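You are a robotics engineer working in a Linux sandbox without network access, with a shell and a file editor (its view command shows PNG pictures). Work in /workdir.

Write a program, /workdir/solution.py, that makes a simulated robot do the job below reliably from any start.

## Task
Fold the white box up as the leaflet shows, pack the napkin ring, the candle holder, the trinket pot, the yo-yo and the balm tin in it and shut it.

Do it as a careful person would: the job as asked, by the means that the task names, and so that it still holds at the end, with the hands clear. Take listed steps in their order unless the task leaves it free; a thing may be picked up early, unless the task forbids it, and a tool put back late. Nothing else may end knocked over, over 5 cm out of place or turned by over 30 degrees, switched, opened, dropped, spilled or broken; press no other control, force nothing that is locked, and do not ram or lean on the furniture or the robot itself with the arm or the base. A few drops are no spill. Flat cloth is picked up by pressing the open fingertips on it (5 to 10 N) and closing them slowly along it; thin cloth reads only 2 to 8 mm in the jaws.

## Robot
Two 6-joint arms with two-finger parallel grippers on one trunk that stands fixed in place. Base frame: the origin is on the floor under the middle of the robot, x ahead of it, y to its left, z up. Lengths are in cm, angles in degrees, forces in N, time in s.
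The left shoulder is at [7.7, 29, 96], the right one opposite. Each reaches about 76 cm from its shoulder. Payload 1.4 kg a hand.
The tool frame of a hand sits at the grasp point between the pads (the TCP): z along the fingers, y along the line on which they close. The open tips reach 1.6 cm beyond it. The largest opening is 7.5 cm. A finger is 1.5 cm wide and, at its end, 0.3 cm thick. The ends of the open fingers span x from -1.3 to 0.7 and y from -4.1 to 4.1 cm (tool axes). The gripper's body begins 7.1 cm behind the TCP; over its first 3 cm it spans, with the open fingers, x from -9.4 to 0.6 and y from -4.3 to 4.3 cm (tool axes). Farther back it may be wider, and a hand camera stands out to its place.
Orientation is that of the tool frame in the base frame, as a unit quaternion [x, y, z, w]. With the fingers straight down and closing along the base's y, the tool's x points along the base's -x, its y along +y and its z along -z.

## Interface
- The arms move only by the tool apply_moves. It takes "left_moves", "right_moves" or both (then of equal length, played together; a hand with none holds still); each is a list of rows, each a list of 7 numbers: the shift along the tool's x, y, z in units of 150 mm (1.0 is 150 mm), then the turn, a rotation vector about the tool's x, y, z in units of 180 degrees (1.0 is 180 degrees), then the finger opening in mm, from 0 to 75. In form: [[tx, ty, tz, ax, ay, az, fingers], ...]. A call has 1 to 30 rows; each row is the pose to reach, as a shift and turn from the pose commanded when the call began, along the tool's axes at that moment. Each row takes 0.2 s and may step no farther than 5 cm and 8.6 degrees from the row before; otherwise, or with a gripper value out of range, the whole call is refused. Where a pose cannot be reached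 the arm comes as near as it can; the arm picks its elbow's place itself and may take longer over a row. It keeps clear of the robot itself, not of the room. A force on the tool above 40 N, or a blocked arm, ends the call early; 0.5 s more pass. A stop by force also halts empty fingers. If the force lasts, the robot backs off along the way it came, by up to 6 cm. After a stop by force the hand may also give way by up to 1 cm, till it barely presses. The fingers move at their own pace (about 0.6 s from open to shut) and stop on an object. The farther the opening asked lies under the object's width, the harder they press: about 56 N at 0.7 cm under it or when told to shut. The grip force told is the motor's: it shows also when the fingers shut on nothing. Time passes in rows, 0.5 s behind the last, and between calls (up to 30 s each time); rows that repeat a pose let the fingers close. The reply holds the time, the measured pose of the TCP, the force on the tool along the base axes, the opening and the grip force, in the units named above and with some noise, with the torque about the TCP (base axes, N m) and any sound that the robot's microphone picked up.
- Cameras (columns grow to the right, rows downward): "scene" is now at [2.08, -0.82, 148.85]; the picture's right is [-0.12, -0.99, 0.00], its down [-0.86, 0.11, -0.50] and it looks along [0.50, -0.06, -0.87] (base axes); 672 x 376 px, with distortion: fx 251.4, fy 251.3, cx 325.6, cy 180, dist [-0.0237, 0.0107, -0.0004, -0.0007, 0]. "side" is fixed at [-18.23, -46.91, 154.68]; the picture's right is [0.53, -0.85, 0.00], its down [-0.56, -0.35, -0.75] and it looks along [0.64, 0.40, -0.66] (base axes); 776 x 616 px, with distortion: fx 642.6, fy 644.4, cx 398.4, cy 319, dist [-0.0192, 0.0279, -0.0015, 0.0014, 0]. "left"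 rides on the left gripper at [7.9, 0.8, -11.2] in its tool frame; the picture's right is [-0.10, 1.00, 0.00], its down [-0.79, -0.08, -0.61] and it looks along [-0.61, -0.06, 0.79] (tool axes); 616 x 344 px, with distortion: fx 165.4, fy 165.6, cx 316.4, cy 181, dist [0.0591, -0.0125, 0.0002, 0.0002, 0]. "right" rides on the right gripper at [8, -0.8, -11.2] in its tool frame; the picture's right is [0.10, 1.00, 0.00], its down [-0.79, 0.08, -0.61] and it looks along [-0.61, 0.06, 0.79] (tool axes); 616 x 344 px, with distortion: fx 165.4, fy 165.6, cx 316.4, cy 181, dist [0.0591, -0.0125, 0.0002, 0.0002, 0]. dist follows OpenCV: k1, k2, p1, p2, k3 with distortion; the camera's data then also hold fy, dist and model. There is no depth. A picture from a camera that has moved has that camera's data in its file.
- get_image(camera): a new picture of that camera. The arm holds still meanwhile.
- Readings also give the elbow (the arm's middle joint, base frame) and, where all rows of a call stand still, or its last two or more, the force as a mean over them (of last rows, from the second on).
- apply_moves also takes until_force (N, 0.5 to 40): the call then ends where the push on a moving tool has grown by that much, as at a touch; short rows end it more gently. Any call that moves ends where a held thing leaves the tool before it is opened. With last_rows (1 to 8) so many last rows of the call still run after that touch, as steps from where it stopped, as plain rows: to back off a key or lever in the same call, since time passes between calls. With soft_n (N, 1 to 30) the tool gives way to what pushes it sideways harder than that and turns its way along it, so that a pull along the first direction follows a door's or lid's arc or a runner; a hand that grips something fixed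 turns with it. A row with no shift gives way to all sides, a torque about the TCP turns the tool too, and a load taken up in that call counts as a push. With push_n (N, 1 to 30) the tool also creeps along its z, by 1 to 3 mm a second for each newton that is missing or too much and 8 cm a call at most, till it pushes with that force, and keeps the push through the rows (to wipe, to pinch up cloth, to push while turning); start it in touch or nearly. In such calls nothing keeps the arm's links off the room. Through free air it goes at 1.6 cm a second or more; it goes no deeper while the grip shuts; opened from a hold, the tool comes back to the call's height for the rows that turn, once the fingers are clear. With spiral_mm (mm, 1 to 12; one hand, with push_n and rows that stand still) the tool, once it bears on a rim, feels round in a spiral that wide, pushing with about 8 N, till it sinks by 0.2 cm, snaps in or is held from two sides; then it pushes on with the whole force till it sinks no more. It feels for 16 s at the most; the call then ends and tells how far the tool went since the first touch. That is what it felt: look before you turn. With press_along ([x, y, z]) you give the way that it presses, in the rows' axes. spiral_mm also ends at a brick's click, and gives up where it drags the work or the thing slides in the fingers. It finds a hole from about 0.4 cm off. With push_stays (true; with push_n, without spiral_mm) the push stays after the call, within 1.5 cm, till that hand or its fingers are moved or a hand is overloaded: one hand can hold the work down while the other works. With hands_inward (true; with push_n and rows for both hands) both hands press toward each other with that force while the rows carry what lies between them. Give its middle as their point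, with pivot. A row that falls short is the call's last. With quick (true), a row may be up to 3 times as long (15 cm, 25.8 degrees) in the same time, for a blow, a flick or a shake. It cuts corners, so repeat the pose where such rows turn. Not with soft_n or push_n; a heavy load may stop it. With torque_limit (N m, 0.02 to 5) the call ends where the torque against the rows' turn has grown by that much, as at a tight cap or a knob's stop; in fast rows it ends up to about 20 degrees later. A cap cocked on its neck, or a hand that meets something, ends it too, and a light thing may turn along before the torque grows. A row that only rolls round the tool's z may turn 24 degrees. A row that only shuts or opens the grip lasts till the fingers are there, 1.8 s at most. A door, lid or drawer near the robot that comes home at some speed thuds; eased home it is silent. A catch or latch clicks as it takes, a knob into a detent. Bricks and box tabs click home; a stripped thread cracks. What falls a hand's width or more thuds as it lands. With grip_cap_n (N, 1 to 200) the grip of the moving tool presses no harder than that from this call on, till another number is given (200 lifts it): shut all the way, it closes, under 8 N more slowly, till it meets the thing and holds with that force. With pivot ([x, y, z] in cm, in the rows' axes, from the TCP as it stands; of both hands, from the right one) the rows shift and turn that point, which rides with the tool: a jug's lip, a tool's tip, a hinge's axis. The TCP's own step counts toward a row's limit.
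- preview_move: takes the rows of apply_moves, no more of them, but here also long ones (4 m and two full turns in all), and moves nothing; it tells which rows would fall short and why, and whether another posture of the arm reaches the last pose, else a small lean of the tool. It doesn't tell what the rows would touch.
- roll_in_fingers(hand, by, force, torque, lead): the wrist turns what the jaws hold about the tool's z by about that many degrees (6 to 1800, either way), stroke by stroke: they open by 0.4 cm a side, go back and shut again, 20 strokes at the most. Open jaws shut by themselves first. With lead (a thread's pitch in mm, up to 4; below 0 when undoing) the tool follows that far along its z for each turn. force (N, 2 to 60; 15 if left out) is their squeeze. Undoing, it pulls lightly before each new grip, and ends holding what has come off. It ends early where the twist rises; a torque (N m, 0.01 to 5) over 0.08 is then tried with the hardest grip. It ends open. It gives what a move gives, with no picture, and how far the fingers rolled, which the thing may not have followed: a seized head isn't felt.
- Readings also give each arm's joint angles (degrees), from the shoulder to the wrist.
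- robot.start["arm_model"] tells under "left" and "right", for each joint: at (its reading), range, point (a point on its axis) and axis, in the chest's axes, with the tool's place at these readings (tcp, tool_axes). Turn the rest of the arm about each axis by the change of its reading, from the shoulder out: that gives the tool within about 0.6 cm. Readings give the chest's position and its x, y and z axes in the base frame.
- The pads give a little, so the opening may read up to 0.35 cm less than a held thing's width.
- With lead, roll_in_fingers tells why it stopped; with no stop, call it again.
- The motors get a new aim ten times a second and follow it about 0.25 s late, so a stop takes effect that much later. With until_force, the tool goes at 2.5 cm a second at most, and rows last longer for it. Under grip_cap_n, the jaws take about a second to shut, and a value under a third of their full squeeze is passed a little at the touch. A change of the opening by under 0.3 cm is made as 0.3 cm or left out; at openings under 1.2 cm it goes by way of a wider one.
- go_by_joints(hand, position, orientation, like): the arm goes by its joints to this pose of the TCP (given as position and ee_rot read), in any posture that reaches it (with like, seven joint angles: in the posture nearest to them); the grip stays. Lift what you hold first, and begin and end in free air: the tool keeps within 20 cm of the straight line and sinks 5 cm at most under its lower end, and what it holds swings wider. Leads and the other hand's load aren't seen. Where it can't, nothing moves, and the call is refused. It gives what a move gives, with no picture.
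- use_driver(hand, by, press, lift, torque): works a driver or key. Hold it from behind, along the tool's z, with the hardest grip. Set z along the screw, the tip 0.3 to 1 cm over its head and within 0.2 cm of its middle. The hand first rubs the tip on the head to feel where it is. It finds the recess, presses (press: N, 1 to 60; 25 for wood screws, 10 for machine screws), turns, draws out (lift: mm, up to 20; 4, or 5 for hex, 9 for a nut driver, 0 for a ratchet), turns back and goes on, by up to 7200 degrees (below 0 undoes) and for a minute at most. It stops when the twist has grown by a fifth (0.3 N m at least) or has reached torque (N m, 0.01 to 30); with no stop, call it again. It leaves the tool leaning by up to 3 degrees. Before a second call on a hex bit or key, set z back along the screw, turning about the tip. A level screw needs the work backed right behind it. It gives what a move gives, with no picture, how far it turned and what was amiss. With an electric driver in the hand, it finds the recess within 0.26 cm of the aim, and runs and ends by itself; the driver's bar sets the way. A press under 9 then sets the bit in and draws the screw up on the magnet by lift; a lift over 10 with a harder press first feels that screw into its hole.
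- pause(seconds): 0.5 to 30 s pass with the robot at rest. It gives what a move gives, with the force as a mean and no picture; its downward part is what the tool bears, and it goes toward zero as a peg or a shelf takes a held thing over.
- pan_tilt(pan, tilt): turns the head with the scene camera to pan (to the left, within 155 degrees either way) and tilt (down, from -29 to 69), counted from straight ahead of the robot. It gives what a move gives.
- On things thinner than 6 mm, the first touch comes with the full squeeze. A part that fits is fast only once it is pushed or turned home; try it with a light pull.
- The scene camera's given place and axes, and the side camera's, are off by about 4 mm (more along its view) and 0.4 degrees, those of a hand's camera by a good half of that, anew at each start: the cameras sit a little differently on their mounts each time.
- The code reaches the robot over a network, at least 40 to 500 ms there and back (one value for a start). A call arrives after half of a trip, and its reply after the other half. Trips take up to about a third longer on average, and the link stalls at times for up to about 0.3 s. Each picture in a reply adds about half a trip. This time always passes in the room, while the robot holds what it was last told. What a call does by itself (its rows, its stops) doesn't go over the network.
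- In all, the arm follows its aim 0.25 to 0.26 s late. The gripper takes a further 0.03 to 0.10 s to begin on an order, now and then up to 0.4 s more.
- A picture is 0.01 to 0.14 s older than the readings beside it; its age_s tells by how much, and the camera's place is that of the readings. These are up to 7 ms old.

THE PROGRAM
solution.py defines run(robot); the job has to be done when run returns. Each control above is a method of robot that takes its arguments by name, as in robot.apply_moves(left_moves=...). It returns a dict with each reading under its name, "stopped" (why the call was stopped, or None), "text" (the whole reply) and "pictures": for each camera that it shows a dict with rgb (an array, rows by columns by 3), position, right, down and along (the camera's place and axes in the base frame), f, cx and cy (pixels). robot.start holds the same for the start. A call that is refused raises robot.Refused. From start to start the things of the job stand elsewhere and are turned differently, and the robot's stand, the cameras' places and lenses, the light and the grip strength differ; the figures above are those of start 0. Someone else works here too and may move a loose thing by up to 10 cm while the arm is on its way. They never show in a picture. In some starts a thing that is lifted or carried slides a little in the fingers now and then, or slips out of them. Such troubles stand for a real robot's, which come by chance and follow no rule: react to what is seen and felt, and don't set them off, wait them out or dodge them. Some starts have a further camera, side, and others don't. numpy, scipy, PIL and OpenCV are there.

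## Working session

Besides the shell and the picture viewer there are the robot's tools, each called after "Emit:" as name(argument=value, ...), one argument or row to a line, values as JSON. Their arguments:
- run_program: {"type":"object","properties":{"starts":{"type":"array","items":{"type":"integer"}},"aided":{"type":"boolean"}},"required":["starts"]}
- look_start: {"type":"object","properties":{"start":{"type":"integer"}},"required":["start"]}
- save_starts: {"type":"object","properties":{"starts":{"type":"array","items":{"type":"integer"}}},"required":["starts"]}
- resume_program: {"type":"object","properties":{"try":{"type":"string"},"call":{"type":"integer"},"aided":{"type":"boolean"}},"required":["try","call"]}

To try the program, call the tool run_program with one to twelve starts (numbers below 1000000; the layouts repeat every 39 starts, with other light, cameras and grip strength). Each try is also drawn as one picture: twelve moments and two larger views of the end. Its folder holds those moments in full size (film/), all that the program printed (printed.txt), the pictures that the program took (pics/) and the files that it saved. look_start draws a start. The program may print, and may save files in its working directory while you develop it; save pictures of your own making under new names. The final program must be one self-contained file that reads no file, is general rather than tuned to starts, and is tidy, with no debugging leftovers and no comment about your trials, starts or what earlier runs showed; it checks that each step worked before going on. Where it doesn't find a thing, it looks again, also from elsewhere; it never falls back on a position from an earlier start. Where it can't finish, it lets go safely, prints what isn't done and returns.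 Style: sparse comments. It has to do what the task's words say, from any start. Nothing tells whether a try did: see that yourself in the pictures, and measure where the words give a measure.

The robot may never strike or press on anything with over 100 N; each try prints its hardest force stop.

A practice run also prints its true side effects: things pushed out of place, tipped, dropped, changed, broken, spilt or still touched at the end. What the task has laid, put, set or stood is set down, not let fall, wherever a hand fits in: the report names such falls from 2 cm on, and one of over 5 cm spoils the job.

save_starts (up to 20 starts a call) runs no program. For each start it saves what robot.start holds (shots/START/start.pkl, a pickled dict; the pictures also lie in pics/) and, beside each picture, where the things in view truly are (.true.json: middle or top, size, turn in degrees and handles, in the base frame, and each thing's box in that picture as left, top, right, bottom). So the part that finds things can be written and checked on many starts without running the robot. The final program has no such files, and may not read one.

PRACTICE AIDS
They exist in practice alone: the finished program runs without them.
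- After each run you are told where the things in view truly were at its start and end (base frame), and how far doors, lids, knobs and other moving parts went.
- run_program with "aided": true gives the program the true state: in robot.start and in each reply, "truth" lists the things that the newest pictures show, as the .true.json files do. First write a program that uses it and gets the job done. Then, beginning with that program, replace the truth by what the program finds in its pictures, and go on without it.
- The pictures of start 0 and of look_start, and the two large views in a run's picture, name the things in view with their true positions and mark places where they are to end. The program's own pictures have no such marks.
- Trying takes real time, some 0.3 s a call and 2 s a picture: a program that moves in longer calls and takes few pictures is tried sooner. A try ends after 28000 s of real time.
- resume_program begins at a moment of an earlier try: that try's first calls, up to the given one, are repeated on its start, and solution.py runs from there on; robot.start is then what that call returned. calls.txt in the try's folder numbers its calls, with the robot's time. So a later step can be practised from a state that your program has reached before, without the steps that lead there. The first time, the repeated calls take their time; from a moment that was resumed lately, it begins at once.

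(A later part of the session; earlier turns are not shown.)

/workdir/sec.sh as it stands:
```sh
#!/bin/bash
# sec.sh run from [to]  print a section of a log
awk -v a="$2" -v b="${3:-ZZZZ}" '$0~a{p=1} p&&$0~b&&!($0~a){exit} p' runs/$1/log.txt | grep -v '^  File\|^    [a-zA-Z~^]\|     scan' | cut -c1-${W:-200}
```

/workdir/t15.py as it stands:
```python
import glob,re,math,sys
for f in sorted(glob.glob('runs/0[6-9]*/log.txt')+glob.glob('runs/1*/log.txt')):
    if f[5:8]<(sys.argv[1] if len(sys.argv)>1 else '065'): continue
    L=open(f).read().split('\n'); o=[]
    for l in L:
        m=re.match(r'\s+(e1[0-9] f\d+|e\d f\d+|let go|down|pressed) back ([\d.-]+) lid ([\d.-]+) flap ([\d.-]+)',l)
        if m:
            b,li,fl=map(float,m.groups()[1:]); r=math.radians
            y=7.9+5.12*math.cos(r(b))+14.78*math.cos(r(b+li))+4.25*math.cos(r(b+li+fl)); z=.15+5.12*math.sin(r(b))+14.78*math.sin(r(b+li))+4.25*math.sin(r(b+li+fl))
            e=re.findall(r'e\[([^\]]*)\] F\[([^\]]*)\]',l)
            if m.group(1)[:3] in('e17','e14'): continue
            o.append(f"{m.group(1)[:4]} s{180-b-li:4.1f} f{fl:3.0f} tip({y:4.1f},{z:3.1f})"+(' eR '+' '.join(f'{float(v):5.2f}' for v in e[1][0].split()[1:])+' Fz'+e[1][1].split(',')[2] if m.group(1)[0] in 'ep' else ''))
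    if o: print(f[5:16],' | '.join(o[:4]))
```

Emit:
run_program(
  starts=[112,93,103,111,80,110],
  aided=true,
)

```text
start 112: the program ran to its end; ended at 529 s after 274 calls; force stops 0; side effects: none; picture: runs/073_start112/film.png
truly, at the start (base frame, cm): white box middle [44.3, 30.8, 74.1], turned -1.0 degrees; napkin ring middle [28.8, -3.5, 75.0], turned -80.0 degrees; white box inside top [44.3, 30.9, 74.3], turned -1.0 degrees; candle holder middle [41.5, 3.2, 75.0], turned 162.0 degrees; trinket pot middle [43.5, -12.8, 75.1], turned -63.0 degrees; yo-yo middle [54.7, -3.0, 75.1], turned 76.0 degrees; balm tin middle [57.2, 7.7, 74.9], turned 5.0 degrees; white box left front ear middle [33.8, 20.5, 74.1], turned to -0.0 degrees (shut 90.0, open 0.0); white box wall top middle [43.9, 17.4, 74.1], turned to -0.0 degrees (shut 90.0, open 0.0); white box inner wall middle [43.9, 14.6, 74.1], turned to -0.0 degrees (shut 90.0, open 0.0); white box left side middle [34.1, 31.0, 74.1], turned to -0.0 degrees (shut 90.0, open 0.0); white box front wall middle [44.0, 20.3, 74.1], turned to -0.0 degrees (shut 90.0, open 0.0); white box right front ear middle [54.2, 20.0, 74.1], turned to -0.0 degrees (shut 90.0, open 0.0); white box left back ear middle [34.4, 41.4, 74.1], turned to 0.0 degrees (shut 90.0, open 0.0); white box right side middle [54.5, 30.5, 74.1], turned to -0.0 degrees (shut 90.0, open 0.0); white box back wall middle [44.6, 41.2, 74.1], turned to -0.0 degrees (shut 90.0, open 0.0)
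truly, at the end (base frame, cm): white box middle [39.5, 19.5, 74.1], turned -1.0 degrees; napkin ring middle [29.2, -6.4, 75.0], turned -55.0 degrees; white box inside top [39.6, 19.7, 74.3], turned -1.0 degrees; candle holder middle [40.1, -5.8, 75.0], turned 154.0 degrees; trinket pot middle [43.5, -12.8, 75.1], turned -63.0 degrees; yo-yo middle [51.8, -6.1, 75.1], turned 74.0 degrees; balm tin middle [33.9, -14.8, 74.9], turned -29.0 degrees; white box left back ear middle [29.7, 30.0, 75.3], turned to 0.2 degrees (shut 90.0, open 0.0); white box right side middle [49.7, 19.4, 74.9], turned to 16.3 degrees (shut 90.0, open 0.0); white box front wall middle [39.4, 9.0, 74.2], turned to 0.4 degrees (shut 90.0, open 0.0); white box left side middle [29.6, 19.6, 75.3], turned to 25.8 degrees (shut 90.0, open 0.0); white box right front ear middle [49.5, 8.9, 74.9], turned to 0.1 degrees (shut 90.0, open 0.0); white box wall top middle [39.4, 6.1, 74.2], turned to -0.3 degrees (shut 90.0, open 0.0); white box back wall middle [39.7, 30.0, 74.2], turned to 0.1 degrees (shut 90.0, open 0.0); white box inner wall middle [39.3, 3.6, 75.4], turned to 28.4 degrees (shut 90.0, open 0.0); white box left lid wing middle [30.7, 40.3, 74.2], turned to 0.2 degrees (shut 90.0, open 0.0)
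truly, parts that move: white box left front ear turns from 90 (shut) to 0 (open) degrees: -0 at the start, -0 to 0.3 on the way, 0.2 at the end; white box wall top turns from 90 (shut) to 0 (open) degrees: -0 at the start, -1.5 to 3.6 on the way, -0.3 at the end; white box inner wall turns from 90 (shut) to 0 (open) degrees: -0 at the start, -0 to 62.1 on the way, 28.4 at the end; white box left side turns from 90 (shut) to 0 (open) degrees: -0 at the start, -0 to 58.6 on the way, 25.8 at the end; white box front wall turns from 90 (shut) to 0 (open) degrees: -0 at the start, -0.2 to 0.4 on the way, 0.4 at the end; white box right front ear turns from 90 (shut) to 0 (open) degrees: -0 at the start, -0 to 0.3 on the way, 0.1 at the end; white box left back ear turns from 90 (shut) to 0 (open) degrees: 0 at the start, 0 to 0.2 on the way, 0.2 at the end; white box right side turns from 90 (shut) to 0 (open) degrees: -0 at the start, -0 to 47.9 on the way, 16.3 at the end
CRASH

start 93: the program ran to its end; ended at 1606 s after 884 calls; force stops 0; side effects: none; picture: runs/073_start93/film.png
truly, at the start (base frame, cm): white box middle [37.4, 23.1, 74.1], turned 3.0 degrees; napkin ring middle [21.6, -7.1, 75.0], turned 51.0 degrees; white box inside top [37.4, 23.2, 74.3], turned 3.0 degrees; candle holder middle [20.7, -24.4, 75.0], turned -140.0 degrees; trinket pot middle [50.8, -7.1, 75.1], turned 106.0 degrees; yo-yo middle [32.3, -2.0, 75.1], turned -125.0 degrees; balm tin middle [34.9, -18.7, 74.9], turned -163.0 degrees; white box left front ear middle [27.7, 12.0, 74.1], turned to -0.0 degrees (shut 90.0, open 0.0); white box wall top middle [38.1, 9.7, 74.1], turned to -0.0 degrees (shut 90.0, open 0.0); white box left side middle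 [27.2, 22.5, 74.1], turned to -0.0 degrees (shut 90.0, open 0.0); white box front wall middle [37.9, 12.6, 74.1], turned to -0.0 degrees (shut 90.0, open 0.0); white box inner wall middle [38.2, 6.9, 74.1], turned to -0.0 degrees (shut 90.0, open 0.0); white box right front ear middle [48.1, 13.1, 74.1], turned to -0.0 degrees (shut 90.0, open 0.0); white box left back ear middle [26.6, 32.9, 74.1], turned to 0.0 degrees (shut 90.0, open 0.0); white box right side middle [47.6, 23.6, 74.1], turned to -0.0 degrees (shut 90.0, open 0.0); white box back wall middle [36.8, 33.5, 74.1], turned to -0.0 degrees (shut 90.0, open 0.0)
truly, at the end (base frame, cm): white box middle [37.7, -1.4, 74.1], turned 2.0 degrees; napkin ring middle [34.0, -5.8, 75.3], turned 13.0 degrees; white box inside top [37.7, -1.3, 74.3], turned 2.0 degrees; candle holder middle [41.8, -5.2, 75.3], turned -88.0 degrees; trinket pot middle [37.4, -1.4, 75.4], turned 172.0 degrees; yo-yo middle [34.0, 2.4, 75.4], turned -85.0 degrees; balm tin middle [41.3, 2.7, 75.2], turned -112.0 degrees; new sleeve middle [29.0, 80.0, 77.0], turned -90.0 degrees; white box wall top middle [38.0, -9.0, 79.3], turned to 77.6 degrees (shut 90.0, open 0.0); white box left front ear middle [33.2, -9.2, 76.7], turned to 89.6 degrees (shut 90.0, open 0.0); white box front wall middle [38.0, -9.4, 76.7], turned to 89.6 degrees (shut 90.0, open 0.0); white box inner wall middle [38.0, -8.7, 76.9], turned to 101.4 degrees (shut 90.0, open 0.0); white box lid flap middle [37.9, -8.2, 76.8], turned to 86.0 degrees (shut 90.0, open 0.0); white box right front ear middle [42.7, -8.9, 76.7], turned to 89.6 degrees (shut 90.0, open 0.0)
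truly, parts that move: white box left front ear turns from 90 (shut) to 0 (open) degrees: -0 at the start, -60 to 165.5 on the way, 89.6 at the end; white box wall top turns from 90 (shut) to 0 (open) degrees: -0 at the start, -0.8 to 89.2 on the way, 77.6 at the end; white box left side turns from 90 (shut) to 0 (open) degrees: -0 at the start, -0 to 155.7 on the way, 88.9 at the end; white box front wall turns from 90 (shut) to 0 (open) degrees: -0 at the start, -0.2 to 90.5 on the way, 89.6 at the end; white box inner wall turns from 90 (shut) to 0 (open) degrees: -0 at the start, -0 to 126.2 on the way, 101.4 at the end; white box right front ear turns from 90 (shut) to 0 (open) degrees: -0 at the start, -71.8 to 166.7 on the way, 89.6 at the end; white box left back ear turns from 90 (shut) to 0 (open) degrees: 0 at the start, -60 to 166.7 on the way, 89.8 at the end; white box right side turns from 90 (shut) to 0 (open) degrees: -0 at the start, -0 to 159.1 on the way, 89.7 at the end
The box is folded, packed and shut.

start 103: the program ran to its end; ended at 1173 s after 668 calls; force stops 0; side effects: none; picture: runs/073_start103/film.png
truly, at the start (base frame, cm): white box middle [40.9, 19.5, 74.1], turned 10.0 degrees; napkin ring middle [60.4, -11.8, 75.0], turned 2.0 degrees; white box inside top [40.8, 19.7, 74.3], turned 10.0 degrees; candle holder middle [30.0, -29.4, 75.0], turned -161.0 degrees; trinket pot middle [28.5, -7.1, 75.1], turned 124.0 degrees; yo-yo middle [44.4, -4.1, 75.1], turned -13.0 degrees; balm tin middle [51.3, -14.9, 74.9], turned 49.0 degrees; white box left front ear middle [32.5, 7.5, 74.1], turned to -0.0 degrees (shut 90.0, open 0.0); white box front wall middle [42.6, 9.2, 74.1], turned to -0.0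 degrees (shut 90.0, open 0.0); white box left side middle [30.8, 17.9, 74.1], turned to -0.0 degrees (shut 90.0, open 0.0); white box wall top middle [43.1, 6.4, 74.1], turned to -0.0 degrees (shut 90.0, open 0.0); white box inner wall middle [43.5, 3.6, 74.1], turned to -0.0 degrees (shut 90.0, open 0.0); white box right front ear middle [52.7, 10.9, 74.1], turned to -0.0 degrees (shut 90.0, open 0.0); white box left back ear middle [29.1, 28.1, 74.1], turned to 0.0 degrees (shut 90.0, open 0.0); white box right side middle [50.9, 21.2, 74.1], turned to -0.0 degrees (shut 90.0, open 0.0); white box back wall middle [39.1, 29.9, 74.1], turned to -0.0 degrees (shut 90.0, open 0.0)
truly, at the end (base frame, cm): white box middle [38.7, -2.8, 74.1], turned -2.0 degrees; napkin ring middle [34.8, -6.1, 75.3], turned 66.0 degrees; white box inside top [38.7, -2.6, 74.3], turned -2.0 degrees; candle holder middle [42.3, -6.0, 75.3], turned -121.0 degrees; trinket pot middle [38.2, -1.7, 75.4], turned 168.0 degrees; yo-yo middle [35.2, 2.1, 75.4], turned 39.0 degrees; balm tin middle [42.5, 2.1, 75.2], turned 119.0 degrees; new sleeve middle [34.0, 80.0, 77.0], turned -90.0 degrees; white box wall top middle [38.5, -10.4, 79.3], turned to 83.9 degrees (shut 90.0, open 0.0); white box left front ear middle [33.7, -10.2, 76.7], turned to 89.6 degrees (shut 90.0, open 0.0); white box front wall middle [38.5, -10.7, 76.7], turned to 89.5 degrees (shut 90.0, open 0.0)
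truly, parts that move: white box left front ear turns from 90 (shut) to 0 (open) degrees: -0 at the start, -70.1 to 164.9 on the way, 89.6 at the end; white box front wall turns from 90 (shut) to 0 (open) degrees: -0 at the start, -0.3 to 90.5 on the way, 89.5 at the end; white box left side turns from 90 (shut) to 0 (open) degrees: -0 at the start, -0 to 158.7 on the way, 89 at the end; white box wall top turns from 90 (shut) to 0 (open) degrees: -0 at the start, -0.5 to 89.4 on the way, 83.9 at the end; white box inner wall turns from 90 (shut) to 0 (open) degrees: -0 at the start, -0 to 128.2 on the way, 95.3 at the end; white box right front ear turns from 90 (shut) to 0 (open) degrees: -0 at the start, -63.9 to 165.9 on the way, 89.6 at the end; white box left back ear turns from 90 (shut) to 0 (open) degrees: 0 at the start, -70.1 to 164.9 on the way, 89.4 at the end; white box right side turns from 90 (shut) to 0 (open) degrees: -0 at the start, -0 to 157.1 on the way, 89 at the end
The box is folded, packed and shut.

start 111: the program ran to its end; ended at 1156 s after 698 calls; force stops 0; side effects: none; picture: runs/073_start111/film.png
truly, at the start (base frame, cm): white box middle [47.7, 28.8, 74.1], turned 16.0 degrees; napkin ring middle [37.1, -8.3, 75.0], turned -68.0 degrees; white box inside top [47.7, 29.0, 74.3], turned 16.0 degrees; candle holder middle [34.0, -19.9, 75.0], turned -108.0 degrees; trinket pot middle [33.1, 16.2, 75.1], turned -138.0 degrees; yo-yo middle [51.3, -13.6, 75.1], turned 142.0 degrees; balm tin middle [45.2, -2.7, 74.9], turned 86.0 degrees; white box left side middle [37.9, 26.0, 74.1], turned to -0.0 degrees (shut 90.0, open 0.0); white box left front ear middle [40.8, 15.9, 74.1], turned to -0.0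 degrees (shut 90.0, open 0.0); white box left back ear middle [35.1, 36.1, 74.1], turned to 0.0 degrees (shut 90.0, open 0.0); white box front wall middle [50.6, 18.8, 74.1], turned to -0.0 degrees (shut 90.0, open 0.0); white box wall top middle [51.4, 16.0, 74.1], turned to -0.0 degrees (shut 90.0, open 0.0); white box inner wall middle [52.2, 13.2, 74.1], turned to -0.0 degrees (shut 90.0, open 0.0); white box back wall middle [44.9, 38.9, 74.1], turned to -0.0 degrees (shut 90.0, open 0.0); white box left lid wing middle [33.3, 46.3, 74.1], turned to 0.0 degrees (shut 90.0, open 0.0); white box right side middle [57.6, 31.6, 74.1], turned to -0.0 degrees (shut 90.0, open 0.0)
truly, at the end (base frame, cm): white box middle [38.3, -3.0, 74.1], turned -2.0 degrees; napkin ring middle [34.4, -6.4, 75.3], turned -23.0 degrees; white box inside top [38.3, -2.9, 74.3], turned -2.0 degrees; candle holder middle [41.8, -6.4, 75.3], turned -41.0 degrees; trinket pot middle [37.7, -2.1, 75.4], turned -93.0 degrees; yo-yo middle [35.0, 2.1, 75.4], turned -150.0 degrees; balm tin middle [42.0, 1.9, 75.2], turned 142.0 degrees; white box wall top middle [38.0, -10.6, 79.3], turned to 83.2 degrees (shut 90.0, open 0.0); white box left front ear middle [33.2, -10.4, 76.7], turned to 89.6 degrees (shut 90.0, open 0.0); white box front wall middle [38.0, -10.9, 76.7], turned to 89.5 degrees (shut 90.0, open 0.0); white box inner wall middle [38.0, -10.2, 76.8], turned to 96.0 degrees (shut 90.0, open 0.0); white box lid flap middle [38.0, -9.8, 77.1], turned to 86.9 degrees (shut 90.0, open 0.0)
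truly, parts that move: white box left side turns from 90 (shut) to 0 (open) degrees: -0 at the start, -0 to 157.9 on the way, 89.1 at the end; white box left front ear turns from 90 (shut) to 0 (open) degrees: -0 at the start, -68.2 to 163.3 on the way, 89.6 at the end; white box left back ear turns from 90 (shut) to 0 (open) degrees: 0 at the start, -68.2 to 163.4 on the way, 89.5 at the end; white box front wall turns from 90 (shut) to 0 (open) degrees: -0 at the start, -0.3 to 90.5 on the way, 89.5 at the end; white box wall top turns from 90 (shut) to 0 (open) degrees: -0 at the start, -0.8 to 90.1 on the way, 83.2 at the end; white box inner wall turns from 90 (shut) to 0 (open) degrees: -0 at the start, -0 to 128.7 on the way, 96 at the end; white box back wall turns from 90 (shut) to 0 (open) degrees: -0 at the start, -0.2 to 90.5 on the way, 87.5 at the end; white box left lid wing turns from 90 (shut) to 0 (open) degrees: 0 at the start, 0 to 172 on the way, 92.9 at the end
The box is folded, packed and shut.

start 80: the program ran to its end; ended at 1145 s after 682 calls; force stops 0; side effects: none; picture: runs/073_start80/film.png
truly, at the start (base frame, cm): white box middle [36.1, 27.3, 74.1], turned 12.0 degrees; napkin ring middle [36.6, 0.2, 75.0], turned 28.0 degrees; white box inside top [36.1, 27.5, 74.3], turned 12.0 degrees; candle holder middle [57.5, -11.9, 75.0], turned 135.0 degrees; trinket pot middle [48.8, -3.0, 75.1], turned 40.0 degrees; yo-yo middle [60.6, -3.2, 75.1], turned -176.0 degrees; balm tin middle [35.6, -16.8, 74.9], turned -131.0 degrees; white box front wall middle [38.3, 17.1, 74.1], turned to -0.0 degrees (shut 90.0, open 0.0); white box left side middle [26.2, 25.2, 74.1], turned to -0.0 degrees (shut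 90.0, open 0.0); white box left front ear middle [28.4, 14.9, 74.1], turned to -0.0 degrees (shut 90.0, open 0.0); white box wall top middle [38.9, 14.2, 74.1], turned to -0.0 degrees (shut 90.0, open 0.0); white box inner wall middle [39.5, 11.5, 74.1], turned to -0.0 degrees (shut 90.0, open 0.0); white box right side middle [46.1, 29.4, 74.1], turned to -0.0 degrees (shut 90.0, open 0.0); white box right front ear middle [48.3, 19.2, 74.1], turned to -0.0 degrees (shut 90.0, open 0.0); white box back wall middle [34.0, 37.6, 74.1], turned to -0.0 degrees (shut 90.0, open 0.0); white box left back ear middle [24.0, 35.4, 74.1], turned to 0.0 degrees (shut 90.0, open 0.0)
truly, at the end (base frame, cm): white box middle [39.9, -1.4, 74.1], turned -1.0 degrees; napkin ring middle [35.9, -5.2, 75.3], turned 70.0 degrees; white box inside top [39.9, -1.2, 74.3], turned -1.0 degrees; candle holder middle [43.8, -4.7, 75.3], turned -163.0 degrees; trinket pot middle [39.4, -0.5, 75.4], turned 97.0 degrees; yo-yo middle [36.3, 3.2, 75.4], turned -119.0 degrees; balm tin middle [43.5, 3.1, 75.2], turned -65.0 degrees; white box wall top middle [39.8, -9.0, 79.3], turned to 83.5 degrees (shut 90.0, open 0.0); white box left front ear middle [35.0, -8.9, 76.7], turned to 89.6 degrees (shut 90.0, open 0.0); white box front wall middle [39.8, -9.3, 76.7], turned to 89.5 degrees (shut 90.0, open 0.0); white box inner wall middle [39.8, -8.6, 76.8], turned to 95.7 degrees (shut 90.0, open 0.0); white box lid flap middle [39.8, -8.2, 76.8], turned to 88.6 degrees (shut 90.0, open 0.0)
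truly, parts that move: white box front wall turns from 90 (shut) to 0 (open) degrees: -0 at the start, -0.3 to 90.5 on the way, 89.5 at the end; white box left side turns from 90 (shut) to 0 (open) degrees: -0 at the start, -0 to 158.8 on the way, 89 at the end; white box left front ear turns from 90 (shut) to 0 (open) degrees: -0 at the start, -70.9 to 163.9 on the way, 89.6 at the end; white box wall top turns from 90 (shut) to 0 (open) degrees: -0 at the start, -0.6 to 89 on the way, 83.5 at the end; white box inner wall turns from 90 (shut) to 0 (open) degrees: -0 at the start, -0 to 126.6 on the way, 95.7 at the end; white box right side turns from 90 (shut) to 0 (open) degrees: -0 at the start, -0 to 158.4 on the way, 89 at the end; white box right front ear turns from 90 (shut) to 0 (open) degrees: -0 at the start, -69.2 to 166.1 on the way, 89.6 at the end; white box back wall turns from 90 (shut) to 0 (open) degrees: -0 at the start, -0.3 to 90.5 on the way, 90.2 at the end
The box is folded, packed and shut.

start 110: the program ran to its end; ended at 1045 s after 658 calls; force stops 0; side effects: none; picture: runs/073_start110/film.png
truly, at the start (base frame, cm): white box middle [36.2, 30.1, 74.1], turned 7.0 degrees; napkin ring middle [25.4, 0.5, 75.0], turned -27.0 degrees; white box inside top [36.1, 30.2, 74.3], turned 7.0 degrees; candle holder middle [33.5, -13.9, 75.0], turned 135.0 degrees; trinket pot middle [46.0, 0.7, 75.1], turned -174.0 degrees; yo-yo middle [59.0, -5.1, 75.1], turned 38.0 degrees; balm tin middle [34.3, -3.0, 74.9], turned -41.0 degrees; white box front wall middle [37.3, 19.6, 74.1], turned to -0.0 degrees (shut 90.0, open 0.0); white box wall top middle [37.7, 16.8, 74.1], turned to -0.0 degrees (shut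 90.0, open 0.0); white box inner wall middle [38.0, 13.9, 74.1], turned to -0.0 degrees (shut 90.0, open 0.0); white box left front ear middle [27.2, 18.5, 74.1], turned to -0.0 degrees (shut 90.0, open 0.0); white box right front ear middle [47.5, 20.8, 74.1], turned to -0.0 degrees (shut 90.0, open 0.0); white box left side middle [26.0, 28.9, 74.1], turned to -0.0 degrees (shut 90.0, open 0.0); white box right side middle [46.3, 31.2, 74.1], turned to -0.0 degrees (shut 90.0, open 0.0); white box back wall middle [35.0, 40.5, 74.1], turned to -0.0 degrees (shut 90.0, open 0.0); white box left back ear middle [24.8, 39.3, 74.1], turned to 0.0 degrees (shut 90.0, open 0.0)
truly, at the end (base frame, cm): white box middle [39.9, -2.8, 74.1], turned -2.0 degrees; napkin ring middle [36.0, -6.6, 75.3], turned -79.0 degrees; white box inside top [39.9, -2.6, 74.3], turned -2.0 degrees; candle holder middle [43.7, -6.5, 75.3], turned -174.0 degrees; trinket pot middle [39.5, -2.4, 75.4], turned -124.0 degrees; yo-yo middle [36.7, 2.2, 75.4], turned 93.0 degrees; balm tin middle [43.7, 2.1, 75.2], turned -2.0 degrees; leaflet middle [64.9, 40.5, 87.3], turned -78.0 degrees; white box wall top middle [39.6, -10.4, 79.3], turned to 82.7 degrees (shut 90.0, open 0.0); white box left front ear middle [34.8, -10.2, 76.7], turned to 89.6 degrees (shut 90.0, open 0.0); white box front wall middle [39.6, -10.7, 76.7], turned to 89.5 degrees (shut 90.0, open 0.0); white box inner wall middle [39.6, -10.0, 76.8], turned to 96.4 degrees (shut 90.0, open 0.0); white box lid flap middle [39.6, -9.5, 77.2], turned to 87.4 degrees (shut 90.0, open 0.0)
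truly, parts that move: white box front wall turns from 90 (shut) to 0 (open) degrees: -0 at the start, -0.2 to 90.5 on the way, 89.5 at the end; white box wall top turns from 90 (shut) to 0 (open) degrees: -0 at the start, -1 to 87.7 on the way, 82.7 at the end; white box inner wall turns from 90 (shut) to 0 (open) degrees: -0 at the start, -0 to 125.8 on the way, 96.4 at the end; white box left front ear turns from 90 (shut) to 0 (open) degrees: -0 at the start, -60.1 to 166.2 on the way, 89.6 at the end; white box right front ear turns from 90 (shut) to 0 (open) degrees: -0 at the start, -61.6 to 168.2 on the way, 89.6 at the end; white box left side turns from 90 (shut) to 0 (open) degrees: -0 at the start, -0 to 156.2 on the way, 88.9 at the end; white box right side turns from 90 (shut) to 0 (open) degrees: -0 at the start, -0 to 156.3 on the way, 89.2 at the end; white box back wall turns from 90 (shut) to 0 (open) degrees: -0 at the start, -1 to 90.5 on the way, 88.5 at the end
The box is folded, packed and shut.
```

```bash
cd /workdir; python3 t15.py 073 | cut -c1-230; grep -c FAILED runs/073_*/log.txt; W=200 ./sec.sh 073_start112 '== pry side L' | head -90
```

```text
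073_start10 e12  s14.9 f116 tip(-5.6,4.9) eR  0.38  0.06 Fz 2.6 | let  s13.1 f 94 tip(-6.9,4.4) | down s 2.5 f 90 tip(-6.9,1.7) | pres s 0.1 f 88 tip(-6.9,1.0) eR  0.10 -0.01 Fz 2.8
073_start11 e12  s14.2 f115 tip(-5.7,4.7) eR  0.24  0.02 Fz 2.6 | let  s12.5 f 94 tip(-6.9,4.3) | down s 3.4 f 91 tip(-6.9,1.9) | pres s 0.0 f 88 tip(-6.9,1.0) eR -0.14  0.06 Fz 2.9
073_start11 e12  s13.5 f114 tip(-5.8,4.5) eR  0.28 -0.09 Fz 1.3 | let  s11.1 f 92 tip(-6.9,3.9) | down s 1.7 f 88 tip(-6.9,1.5) | pres s-0.2 f 87 tip(-6.9,1.0) eR  0.01  0.02 Fz 1.6
073_start80 e12  s14.2 f118 tip(-5.5,4.8) eR  0.32  0.07 Fz 3.6 | let  s13.7 f 96 tip(-7.0,4.6) | down s 3.8 f 94 tip(-6.9,2.0) | pres s-0.7 f 90 tip(-6.9,0.8) eR -0.05 -0.01 Fz 3.7
073_start93 e12  s15.3 f127 tip(-4.8,5.2) eR  0.42  0.27 Fz 2.7 | let  s15.0 f 97 tip(-7.0,4.9) | down s 5.7 f 95 tip(-6.9,2.5) | pres s-1.0 f 90 tip(-6.9,0.8) eR -0.00  0.06 Fz 3.2
runs/073_start103/log.txt:0
runs/073_start110/log.txt:0
runs/073_start111/log.txt:0
runs/073_start112/log.txt:7
runs/073_start80/log.txt:1
runs/073_start93/log.txt:2
== pry side L #174 t=309 real=439
   #177 look l 0.99/129 moved 0.24 [39.77 20.88] 0.8 err [0.57 1.18] 1.8
     shut side L 1.1 | l [-10.6    0.09  -0.14] e[-0.72  0.09 -0.28] F[-0.8, -2.1, 17.3] w5.05 15.5 
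     15 side L 19.8 | l [-10.53  -0.01   0.81] e[-0.84 -0.01 -0.15] F[-4.0, 2.3, 8.9] w4.6 9.5 
     30 side L 34.3 | l [-10.08  -0.03   1.41] e[-0.64 -0.03 -0.16] F[-5.6, 2.0, 7.6] w4.6 8.7 
     44 side L 12.0 | l [-8.61 -0.33  1.06] e[ 0.46 -0.33 -0.99] F[0.3, 0.2, 3.9] w2.32 0.1 
     reckoned 9 side L 12.0 | l [-11.07  -0.01   7.18] e[-0.08 -0.01 -0.09] F[3.0, -0.1, -0.2] w7.49 0.0 
   #188 look l 0.99/128 moved 0.44 [40.04 20.6 ] 1.0 err [0.54 1.1 ] 2.0
     shut side L 12.0 | l [-10.53   0.    -0.18] e[-0.57  0.   -0.32] F[-0.8, -1.3, 20.6] w5.28 15.5 
     15 side L 32.3 | l [-10.29  -0.03   0.7 ] e[-0.41 -0.03 -0.29] F[0.6, -2.4, 18.0] w5.13 8.0 
     30 side L 44.4 | l [-9.98 -0.06  1.27] e[-0.36 -0.06 -0.35] F[-1.6, -0.6, 13.7] w4.67 10.9 
     44 side L 58.6 | l [-9.54 -0.08  1.75] e[-0.31 -0.08 -0.38] F[-2.6, 0.4, 11.6] w4.64 9.1 
     reckoned 24 side L 25.8 | l [-11.1   -0.01   7.19] e[-0.03 -0.01 -0.08] F[3.7, -1.5, -0.1] w7.49 0.0 
== steady right 4.0 -2.0 #199 t=354 real=513
  poor look ('right',) 0.19 32 [0.09 0.66 0.2 ]
  poor look ('scene', 'right') 0.5 155 [0.   0.01 0.02]
  find 0.99 [40.02 20.8  74.  ] 1.2
  poor look ('scene', 'right') 0.5 155 [0.   0.01 0.02]
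  find 0.99 [40.02 20.8  74.  ] 1.2
  FAILED Failed('I cannot see the box')
   #210 look s 1.00/298 moved 0.01 [40.02 20.79] 1.2 err [0.52 1.29] 2.2
== steady right 4.0 -2.0 #211 t=382 real=547
  poor look ('right',) 0.18 30 [0.12 0.39 0.27]
  poor look ('scene', 'right') 0.47 140 [0.   0.01 0.02]
  find 0.99 [40.03 20.78 74.  ] 1.2
  poor look ('scene', 'right') 0.47 140 [0.   0.01 0.02]
  find 0.99 [40.03 20.78 74.  ] 1.2
  FAILED Failed('I cannot see the box')
   #222 look s 1.00/298 moved 0.01 [40.02 20.79] 1.2 err [0.52 1.29] 2.2
== steady right 4.0 -2.0 #223 t=410 real=582
  poor look ('right',) 0.13 22 [0.19 0.95 0.53]
  poor look ('scene', 'right') 0.48 147 [0.   0.01 0.02]
  find 0.99 [40.03 20.79 74.  ] 1.2
  poor look ('scene', 'right') 0.48 147 [0.   0.01 0.02]
  find 0.99 [40.03 20.79 74.  ] 1.2
  FAILED Failed('I cannot see the box')
   #234 look s 1.00/298 moved 0.01 [40.02 20.79] 1.2 err [0.52 1.29] 2.2
== steady right 4.0 -2.0 #235 t=438 real=622
  poor look ('right',) 0.11 18 [0.15 0.64 0.66]
  poor look ('scene', 'right') 0.48 141 [0.   0.01 0.02]
  find 0.99 [40.03 20.78 74.  ] 1.2
  poor look ('scene', 'right') 0.48 141 [0.   0.01 0.02]
  find 0.99 [40.03 20.78 74.  ] 1.2
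  FAILED Failed('I cannot see the box')
   #246 look s 1.00/298 moved 0.02 [40.02 20.79] 1.2 err [0.52 1.29] 2.2
== steady right 4.0 -2.0 #247 t=466 real=656
  poor look ('right',) 0.11 19 [0.13 0.55 0.82]
  poor look ('scene', 'right') 0.48 143 [0.   0.01 0.02]
  find 0.99 [40.03 20.78 74.  ] 1.2
  poor look ('scene', 'right') 0.48 143 [0.   0.01 0.02]
  find 0.99 [40.03 20.78 74.  ] 1.2
  FAILED Failed('I cannot see the box')
   #258 look s 1.00/298 moved 0.02 [40.02 20.79] 1.2 err [0.52 1.29] 2.2
== steady right 4.0 -2.0 #259 t=494 real=684
  poor look ('right',) 0.18 30 [0.11 0.39 0.26]
  poor look ('scene', 'right') 0.48 145 [0.   0.01 0.02]
  find 0.99 [40.03 20.78 74.  ] 1.2
  poor look ('scene', 'right') 0.48 145 [0.   0.01 0.02]
  find 0.99 [40.03 20.78 74.  ] 1.2
  FAILED Failed('I cannot see the box')
   #270 look s 1.00/298 moved 0.02 [40.02 20.79] 1.2 err [0.52 1.29] 2.2
== steady right 4.0 -2.0 #271 t=522 real=721
  poor look ('right',) 0.19 32 [0.1  0.44 0.23]
  poor look ('scene', 'right') 0.47 142 [0.   0.01 0.02]
  find 0.99 [40.03 20.78 74.  ] 1.2
  poor look ('scene', 'right') 0.47 142 [0.   0.01 0.02]
  find 0.99 [40.03 20.78 74.  ] 1.2
  FAILED Failed('I cannot see the box')
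Traceback (most recent call last):
<run_path>.Failed: I cannot see the box

During handling of the above exception, another exception occurred:

Traceback (most recent call last):
RuntimeError: too many failures

END real 731 cpu 38
```

```bash
cd /workdir; grep -n "FAILED\|!!\|^== tow\|^== pry\|^== drag" runs/073_start93/log.txt | cut -c1-150; W=200 ./sec.sh 073_start93 '== press' | head -20; grep -h "FAILED\|!!" runs/073_start{103,111,80,110}/log.txt | cut -c1-150
```

```text
41:  FAILED Moved('the candle holder is not in the fingers')
77:== drag 36.7 18.0 #90 t=166 real=172
117:== pry inner #140 t=254 real=333
130:== drag 34.2 18.0 #161 t=297 real=405
136:== pry side R #174 t=315 real=436
143:== drag 36.7 18.0 #186 t=339 real=474
150:== pry side L #200 t=360 real=503
161:== drag 36.7 18.0 #221 t=400 real=560
190:== drag 34.2 18.0 #264 t=469 real=664
221:== drag 36.7 18.0 #311 t=549 real=787
239:== drag 34.2 18.0 #345 t=614 real=885
257:== drag 36.7 18.0 #379 t=679 real=985
276:== drag 34.2 18.0 #414 t=743 real=1076
294:== drag 38.2 18.0 #448 t=805 real=1169
332:  !! stopped in row 6 (right hand): the held thing left the tool; the commanded pose is now the measured one
333:  !! stopped in row 3 (right hand): the held thing left the tool; the commanded pose is now the measured one
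342:== tow 38.2 8.0 #519 t=930 real=1371
410:== tow 37.2 -1.5 #607 t=1098 real=1606
416:== pry flap #619 t=1119 real=1639
423:== tow 34.7 -1.5 #630 t=1142 real=1667
429:== pry wing R #644 t=1164 real=1697
436:== tow 37.2 -1.5 #655 t=1188 real=1739
442:== pry wing L #669 t=1213 real=1773
457:  !! left hand out of reach, approached as far as the arm can row 4 (row 4: the arm would meet the other arm; short by 2.7 cm and 2.0 degrees)
458:  FAILED Blocked('left hand out of reach, approached as far as the arm can')
461:== tow 37.2 -1.5 #707 t=1287 real=1891
488:== tow 34.7 -1.5 #746 t=1349 real=2011
514:== tow 37.2 -1.5 #786 t=1417 real=2089
== press #866 t=1570 real=2258
     z8.8 back 90.3 lid 84.5 flap 94.5 | r [-0.01 -5.24  8.79] e[-0.01  0.06 -0.01] F[-0.8, 0.7, 1.0] w0.0 40.4 
     z8 back 90.3 lid 84.6 flap 94.5 | r [ 0.05 -5.22  7.9 ] e[ 0.05  0.08 -0.1 ] F[-0.3, 0.4, 2.4] w0.0 40.1 
     z7.2 back 90.3 lid 84.6 flap 94.4 | r [-0.04 -5.27  7.19] e[-0.04  0.03 -0.01] F[-1.1, 1.3, 1.2] w0.0 40.9 
     z6.5 back 90.2 lid 85.6 flap 93.8 | r [-0.1  -5.26  6.49] e[-0.1   0.04 -0.01] F[-0.5, -0.5, 3.3] w0.0 40.9 
     z5.9 back 90.2 lid 88.1 flap 91.9 | r [-0.12 -5.28  5.91] e[-0.12  0.02  0.01] F[-0.7, -0.2, 3.1] w0.0 40.0 
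     z5.3 back 90.3 lid 90.7 flap 89.6 | r [-0.1  -5.3   5.36] e[-0.1  -0.    0.06] F[-1.3, -0.6, 3.2] w0.0 40.9 
     pressed back 90.3 lid 90.7 flap 89.6 | l [0.04 5.6  4.64] e[ 0.04 -0.   -0.32] F[-0.6, 0.9, 1.3] w5.29 0.2 | r [-0.1  -5.3   5.36] e[-0.1  -0.    0.06] F[-1.3, -0.6, 3.2] w0.0 40.9 
     rim front 89.6 rim 77.6 inner 101.4 | r [-0.17 -7.65  4.7 ] e[-0.17 -0.3  -0.6 ] F[-3.2, -0.9, 10.7] w0.0 40.3 
   lid 167 89 (90.3) 79 (93.8) 96 (86.0)
   lid 198.00000000000003 88 (90.3) 92 (93.8) 87 (86.0)
END real 2293 cpu 51
  !! stopped in row 3 (right hand): the held thing left the tool; the commanded pose is now the measured one
  !! stopped in row 5 (right hand): the held thing left the tool; the commanded pose is now the measured one
  !! stopped in row 6 (right hand): the held thing left the tool; the commanded pose is now the measured one
  !! stopped in row 4 (right hand): the held thing left the tool; the commanded pose is now the measured one
  !! stopped in row 1 (right hand): the held thing left the tool; the commanded pose is now the measured one
  FAILED Moved('the napkin ring is not in the fingers')
  !! stopped in row 2 (right hand): the held thing left the tool; the commanded pose is now the measured one
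  !! stopped in row 6 (right hand): the held thing left the tool; the commanded pose is now the measured one
  !! stopped in row 1 (right hand): the held thing left the tool; the commanded pose is now the measured one
```

```bash
cd /workdir; sed -n 86,154p src/50_rig.py; grep -n "sight\|^== learn\|poor" runs/073_start112/log.txt | head -40
```

```text
    def calibrate(self):
        """Find the errors of arms and cameras that explain all sightings of the blank."""
        def misfit(x):
            errors, rows = {'left': x[:15], 'right': x[15:30], 'scene': x[30:36]}, [x[:36] / usual]
            for told, p, R, weight, k in self.sightings:
                *centre, yaw = x[36 + 3 * k:39 + 3 * k]
                B, (p1, R1) = rot(Z, yaw), self.camera_pose(*told, errors[told[0]])
                rows.append(weight @ np.r_[B @ p + [*centre, TABLE] - p1, turn_of(B @ R @ R1.T)])
            return np.concatenate(rows + [(x[36:] - start[36:]) / 20])

        usual = np.r_[np.tile(np.repeat([1.5, 3, .25, .2, .25], 3), 2), np.repeat([.5, .4], 3)]
        start = np.concatenate([self.left.error, self.right.error, self.head_error, *self.box_places])
        x = least_squares(misfit, start, x_scale='jac', ftol=1e-3).x
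        x = least_squares(misfit, x, x_scale='jac', ftol=1e-3, loss='soft_l1', f_scale=2).x
        log('     misfit before', misfit(start)[36:][6 * len(self.sightings) - 6:][:6], 'rms', np.sqrt(np.mean(misfit(x)[36:] ** 2)).round(2))  #D
        self.left.error, self.right.error, self.head_error = x[:15], x[15:30], x[30:36]
        self.box_places = list(x[36:].reshape(-1, 3))
        self.box.c[:2], self.box.yaw = x[-3:-1], x[-1]
        for arm in self.arms:
            arm.aim = arm.pose(arm.q)

    def find_box(self, view, area, yaws):
        """Look for the box all over an area; true if one of the best places fits."""
        tries = []
        for yaw in yaws:
            box = copy.deepcopy(self.box)
            tries.append((search(view, box, area, [yaw]), box))
        fits = []
        for _, box in sorted(tries, key=lambda t: -t[0])[:6]:
            share, count, _ = fit([copy.copy(view)], box, np.r_[2, 2, 5, self.crease_play()], [6, 5, 3, 2, 2])
            fits.append((share * min(1, count / 60), box))
        share, box = max(fits, key=lambda t: t[0])
        log('  find', round(share, 2), box.c, round(box.yaw, 1))  #D
        if share > .65:
            self.box.c, self.box.yaw = box.c, (box.yaw + 180) % 360 - 180
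        return share > .65

    def crease_play(self):
        """A pried crease's angle is only reckoned; the others are flat or have been measured."""
        return [6. if 3 < angle < 35 else 2. if abs(angle) > 3 else .2 for angle in map(self.box.a.get, NAMES[1:])]

    def look(self, *cameras, loose=None):
        """Bring the box's place up to date, and measure the loose creases, each within its range."""
        loose = loose or {}
        views = [self.view(camera) for camera in cameras]
        for attempt in range(3):
            box, seen = copy.deepcopy(self.box), [copy.copy(view) for view in views]
            share, count, H = fit(seen, box, np.r_[1, 1, 2, self.crease_play()], [8, 5, 3, 2], ~moved_by(loose))
            if share > .6 and count > 30 and (np.diag(np.linalg.inv(H))[:3] < [.04, .04, .3]).all():
                break
            log('  poor look', cameras, round(share, 2), count, np.diag(np.linalg.inv(H))[:3])  #D
            if 'scene' not in cameras:
                cameras, views = ('scene', *cameras), [self.view('scene')] + views
            elif not self.find_box(views[cameras.index('scene')], places(*self.box.c[:2], 13, 13, 1), self.box.yaw + np.arange(-42, 43, 6)):
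                raise Failed('I cannot see the box')
        else:
            raise Failed('I cannot see the box')
        for k, (name, span) in enumerate(loose.items()):
            box.a[name], support = scan(seen, box, name, *span, moved_by([name]) & ~moved_by(list(loose)[k + 1:]))
            log(f'     scan {name} {box.a[name]:.0f} support {support:.0f}')  #D
        if loose:
            fit(seen, box, np.r_[.2, .2, .5, [2. if abs(box.a[name]) > 3 or name in loose else .2 for name in NAMES[1:]]], [2, 2])
        moved = np.linalg.norm(box.c - self.box.c) + abs(box.yaw - self.box.yaw) / 4
        self.box.c, self.box.yaw, self.views = box.c, box.yaw, seen
        self.box.a.update({name: box.a[name] for name in loose})
        DEV.looked(cameras, share, count, moved, loose)  #D
        return moved

3:  sight scene 1.0 274 [0.28 0.4  0.39 0.26 0.24 0.14]
5:== learn left #4 t=5 real=6
7:  sight left 1.0 244 [0.09 0.13 0.07 0.19 0.17 0.05]
10:  sight left 0.98 196 [0.06 0.06 0.1  0.14 0.19 0.07]
13:  sight left 0.99 146 [0.17 0.27 0.1  0.19 0.36 0.13]
16:  sight left 0.97 181 [0.04 0.09 0.05 0.15 0.11 0.05]
18:== learn right #18 t=27 real=30
20:  sight right 0.99 279 [0.05 0.06 0.11 0.12 0.12 0.08]
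23:  sight right 1.0 246 [0.08 0.05 0.08 0.12 0.16 0.11]
26:  sight right 1.0 274 [0.07 0.06 0.12 0.13 0.17 0.07]
29:  sight right 0.99 167 [0.12 0.08 0.12 0.17 0.27 0.14]
82:  sight scene 1.0 303 [0.3  0.43 0.32 0.28 0.25 0.13]
84:== learn right #107 t=182 real=201
86:  sight right 1.0 236 [0.05 0.07 0.08 0.13 0.12 0.07]
89:  sight right 1.0 271 [0.06 0.04 0.06 0.11 0.14 0.08]
92:  sight right 1.0 262 [0.07 0.04 0.09 0.13 0.16 0.06]
95:  sight right 1.0 210 [0.08 0.04 0.05 0.11 0.19 0.08]
97:== learn left #121 t=210 real=251
99:  sight left 0.98 233 [0.1  0.12 0.06 0.17 0.19 0.05]
102:  sight left 0.99 178 [0.11 0.06 0.07 0.11 0.23 0.08]
105:  sight left 0.99 166 [0.12 0.04 0.05 0.12 0.23 0.11]
108:  sight left 0.99 158 [0.15 0.14 0.11 0.17 0.32 0.18]
111:  sight left 0.98 191 [0.08 0.04 0.07 0.1  0.17 0.1 ]
114:  sight left 0.99 121 [0.21 0.09 0.09 0.17 0.43 0.14]
150:  poor look ('right',) 0.19 32 [0.09 0.66 0.2 ]
151:  poor look ('scene', 'right') 0.5 155 [0.   0.01 0.02]
153:  poor look ('scene', 'right') 0.5 155 [0.   0.01 0.02]
158:  poor look ('right',) 0.18 30 [0.12 0.39 0.27]
159:  poor look ('scene', 'right') 0.47 140 [0.   0.01 0.02]
161:  poor look ('scene', 'right') 0.47 140 [0.   0.01 0.02]
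166:  poor look ('right',) 0.13 22 [0.19 0.95 0.53]
167:  poor look ('scene', 'right') 0.48 147 [0.   0.01 0.02]
169:  poor look ('scene', 'right') 0.48 147 [0.   0.01 0.02]
174:  poor look ('right',) 0.11 18 [0.15 0.64 0.66]
175:  poor look ('scene', 'right') 0.48 141 [0.   0.01 0.02]
177:  poor look ('scene', 'right') 0.48 141 [0.   0.01 0.02]
182:  poor look ('right',) 0.11 19 [0.13 0.55 0.82]
183:  poor look ('scene', 'right') 0.48 143 [0.   0.01 0.02]
185:  poor look ('scene', 'right') 0.48 143 [0.   0.01 0.02]
190:  poor look ('right',) 0.18 30 [0.11 0.39 0.26]
```

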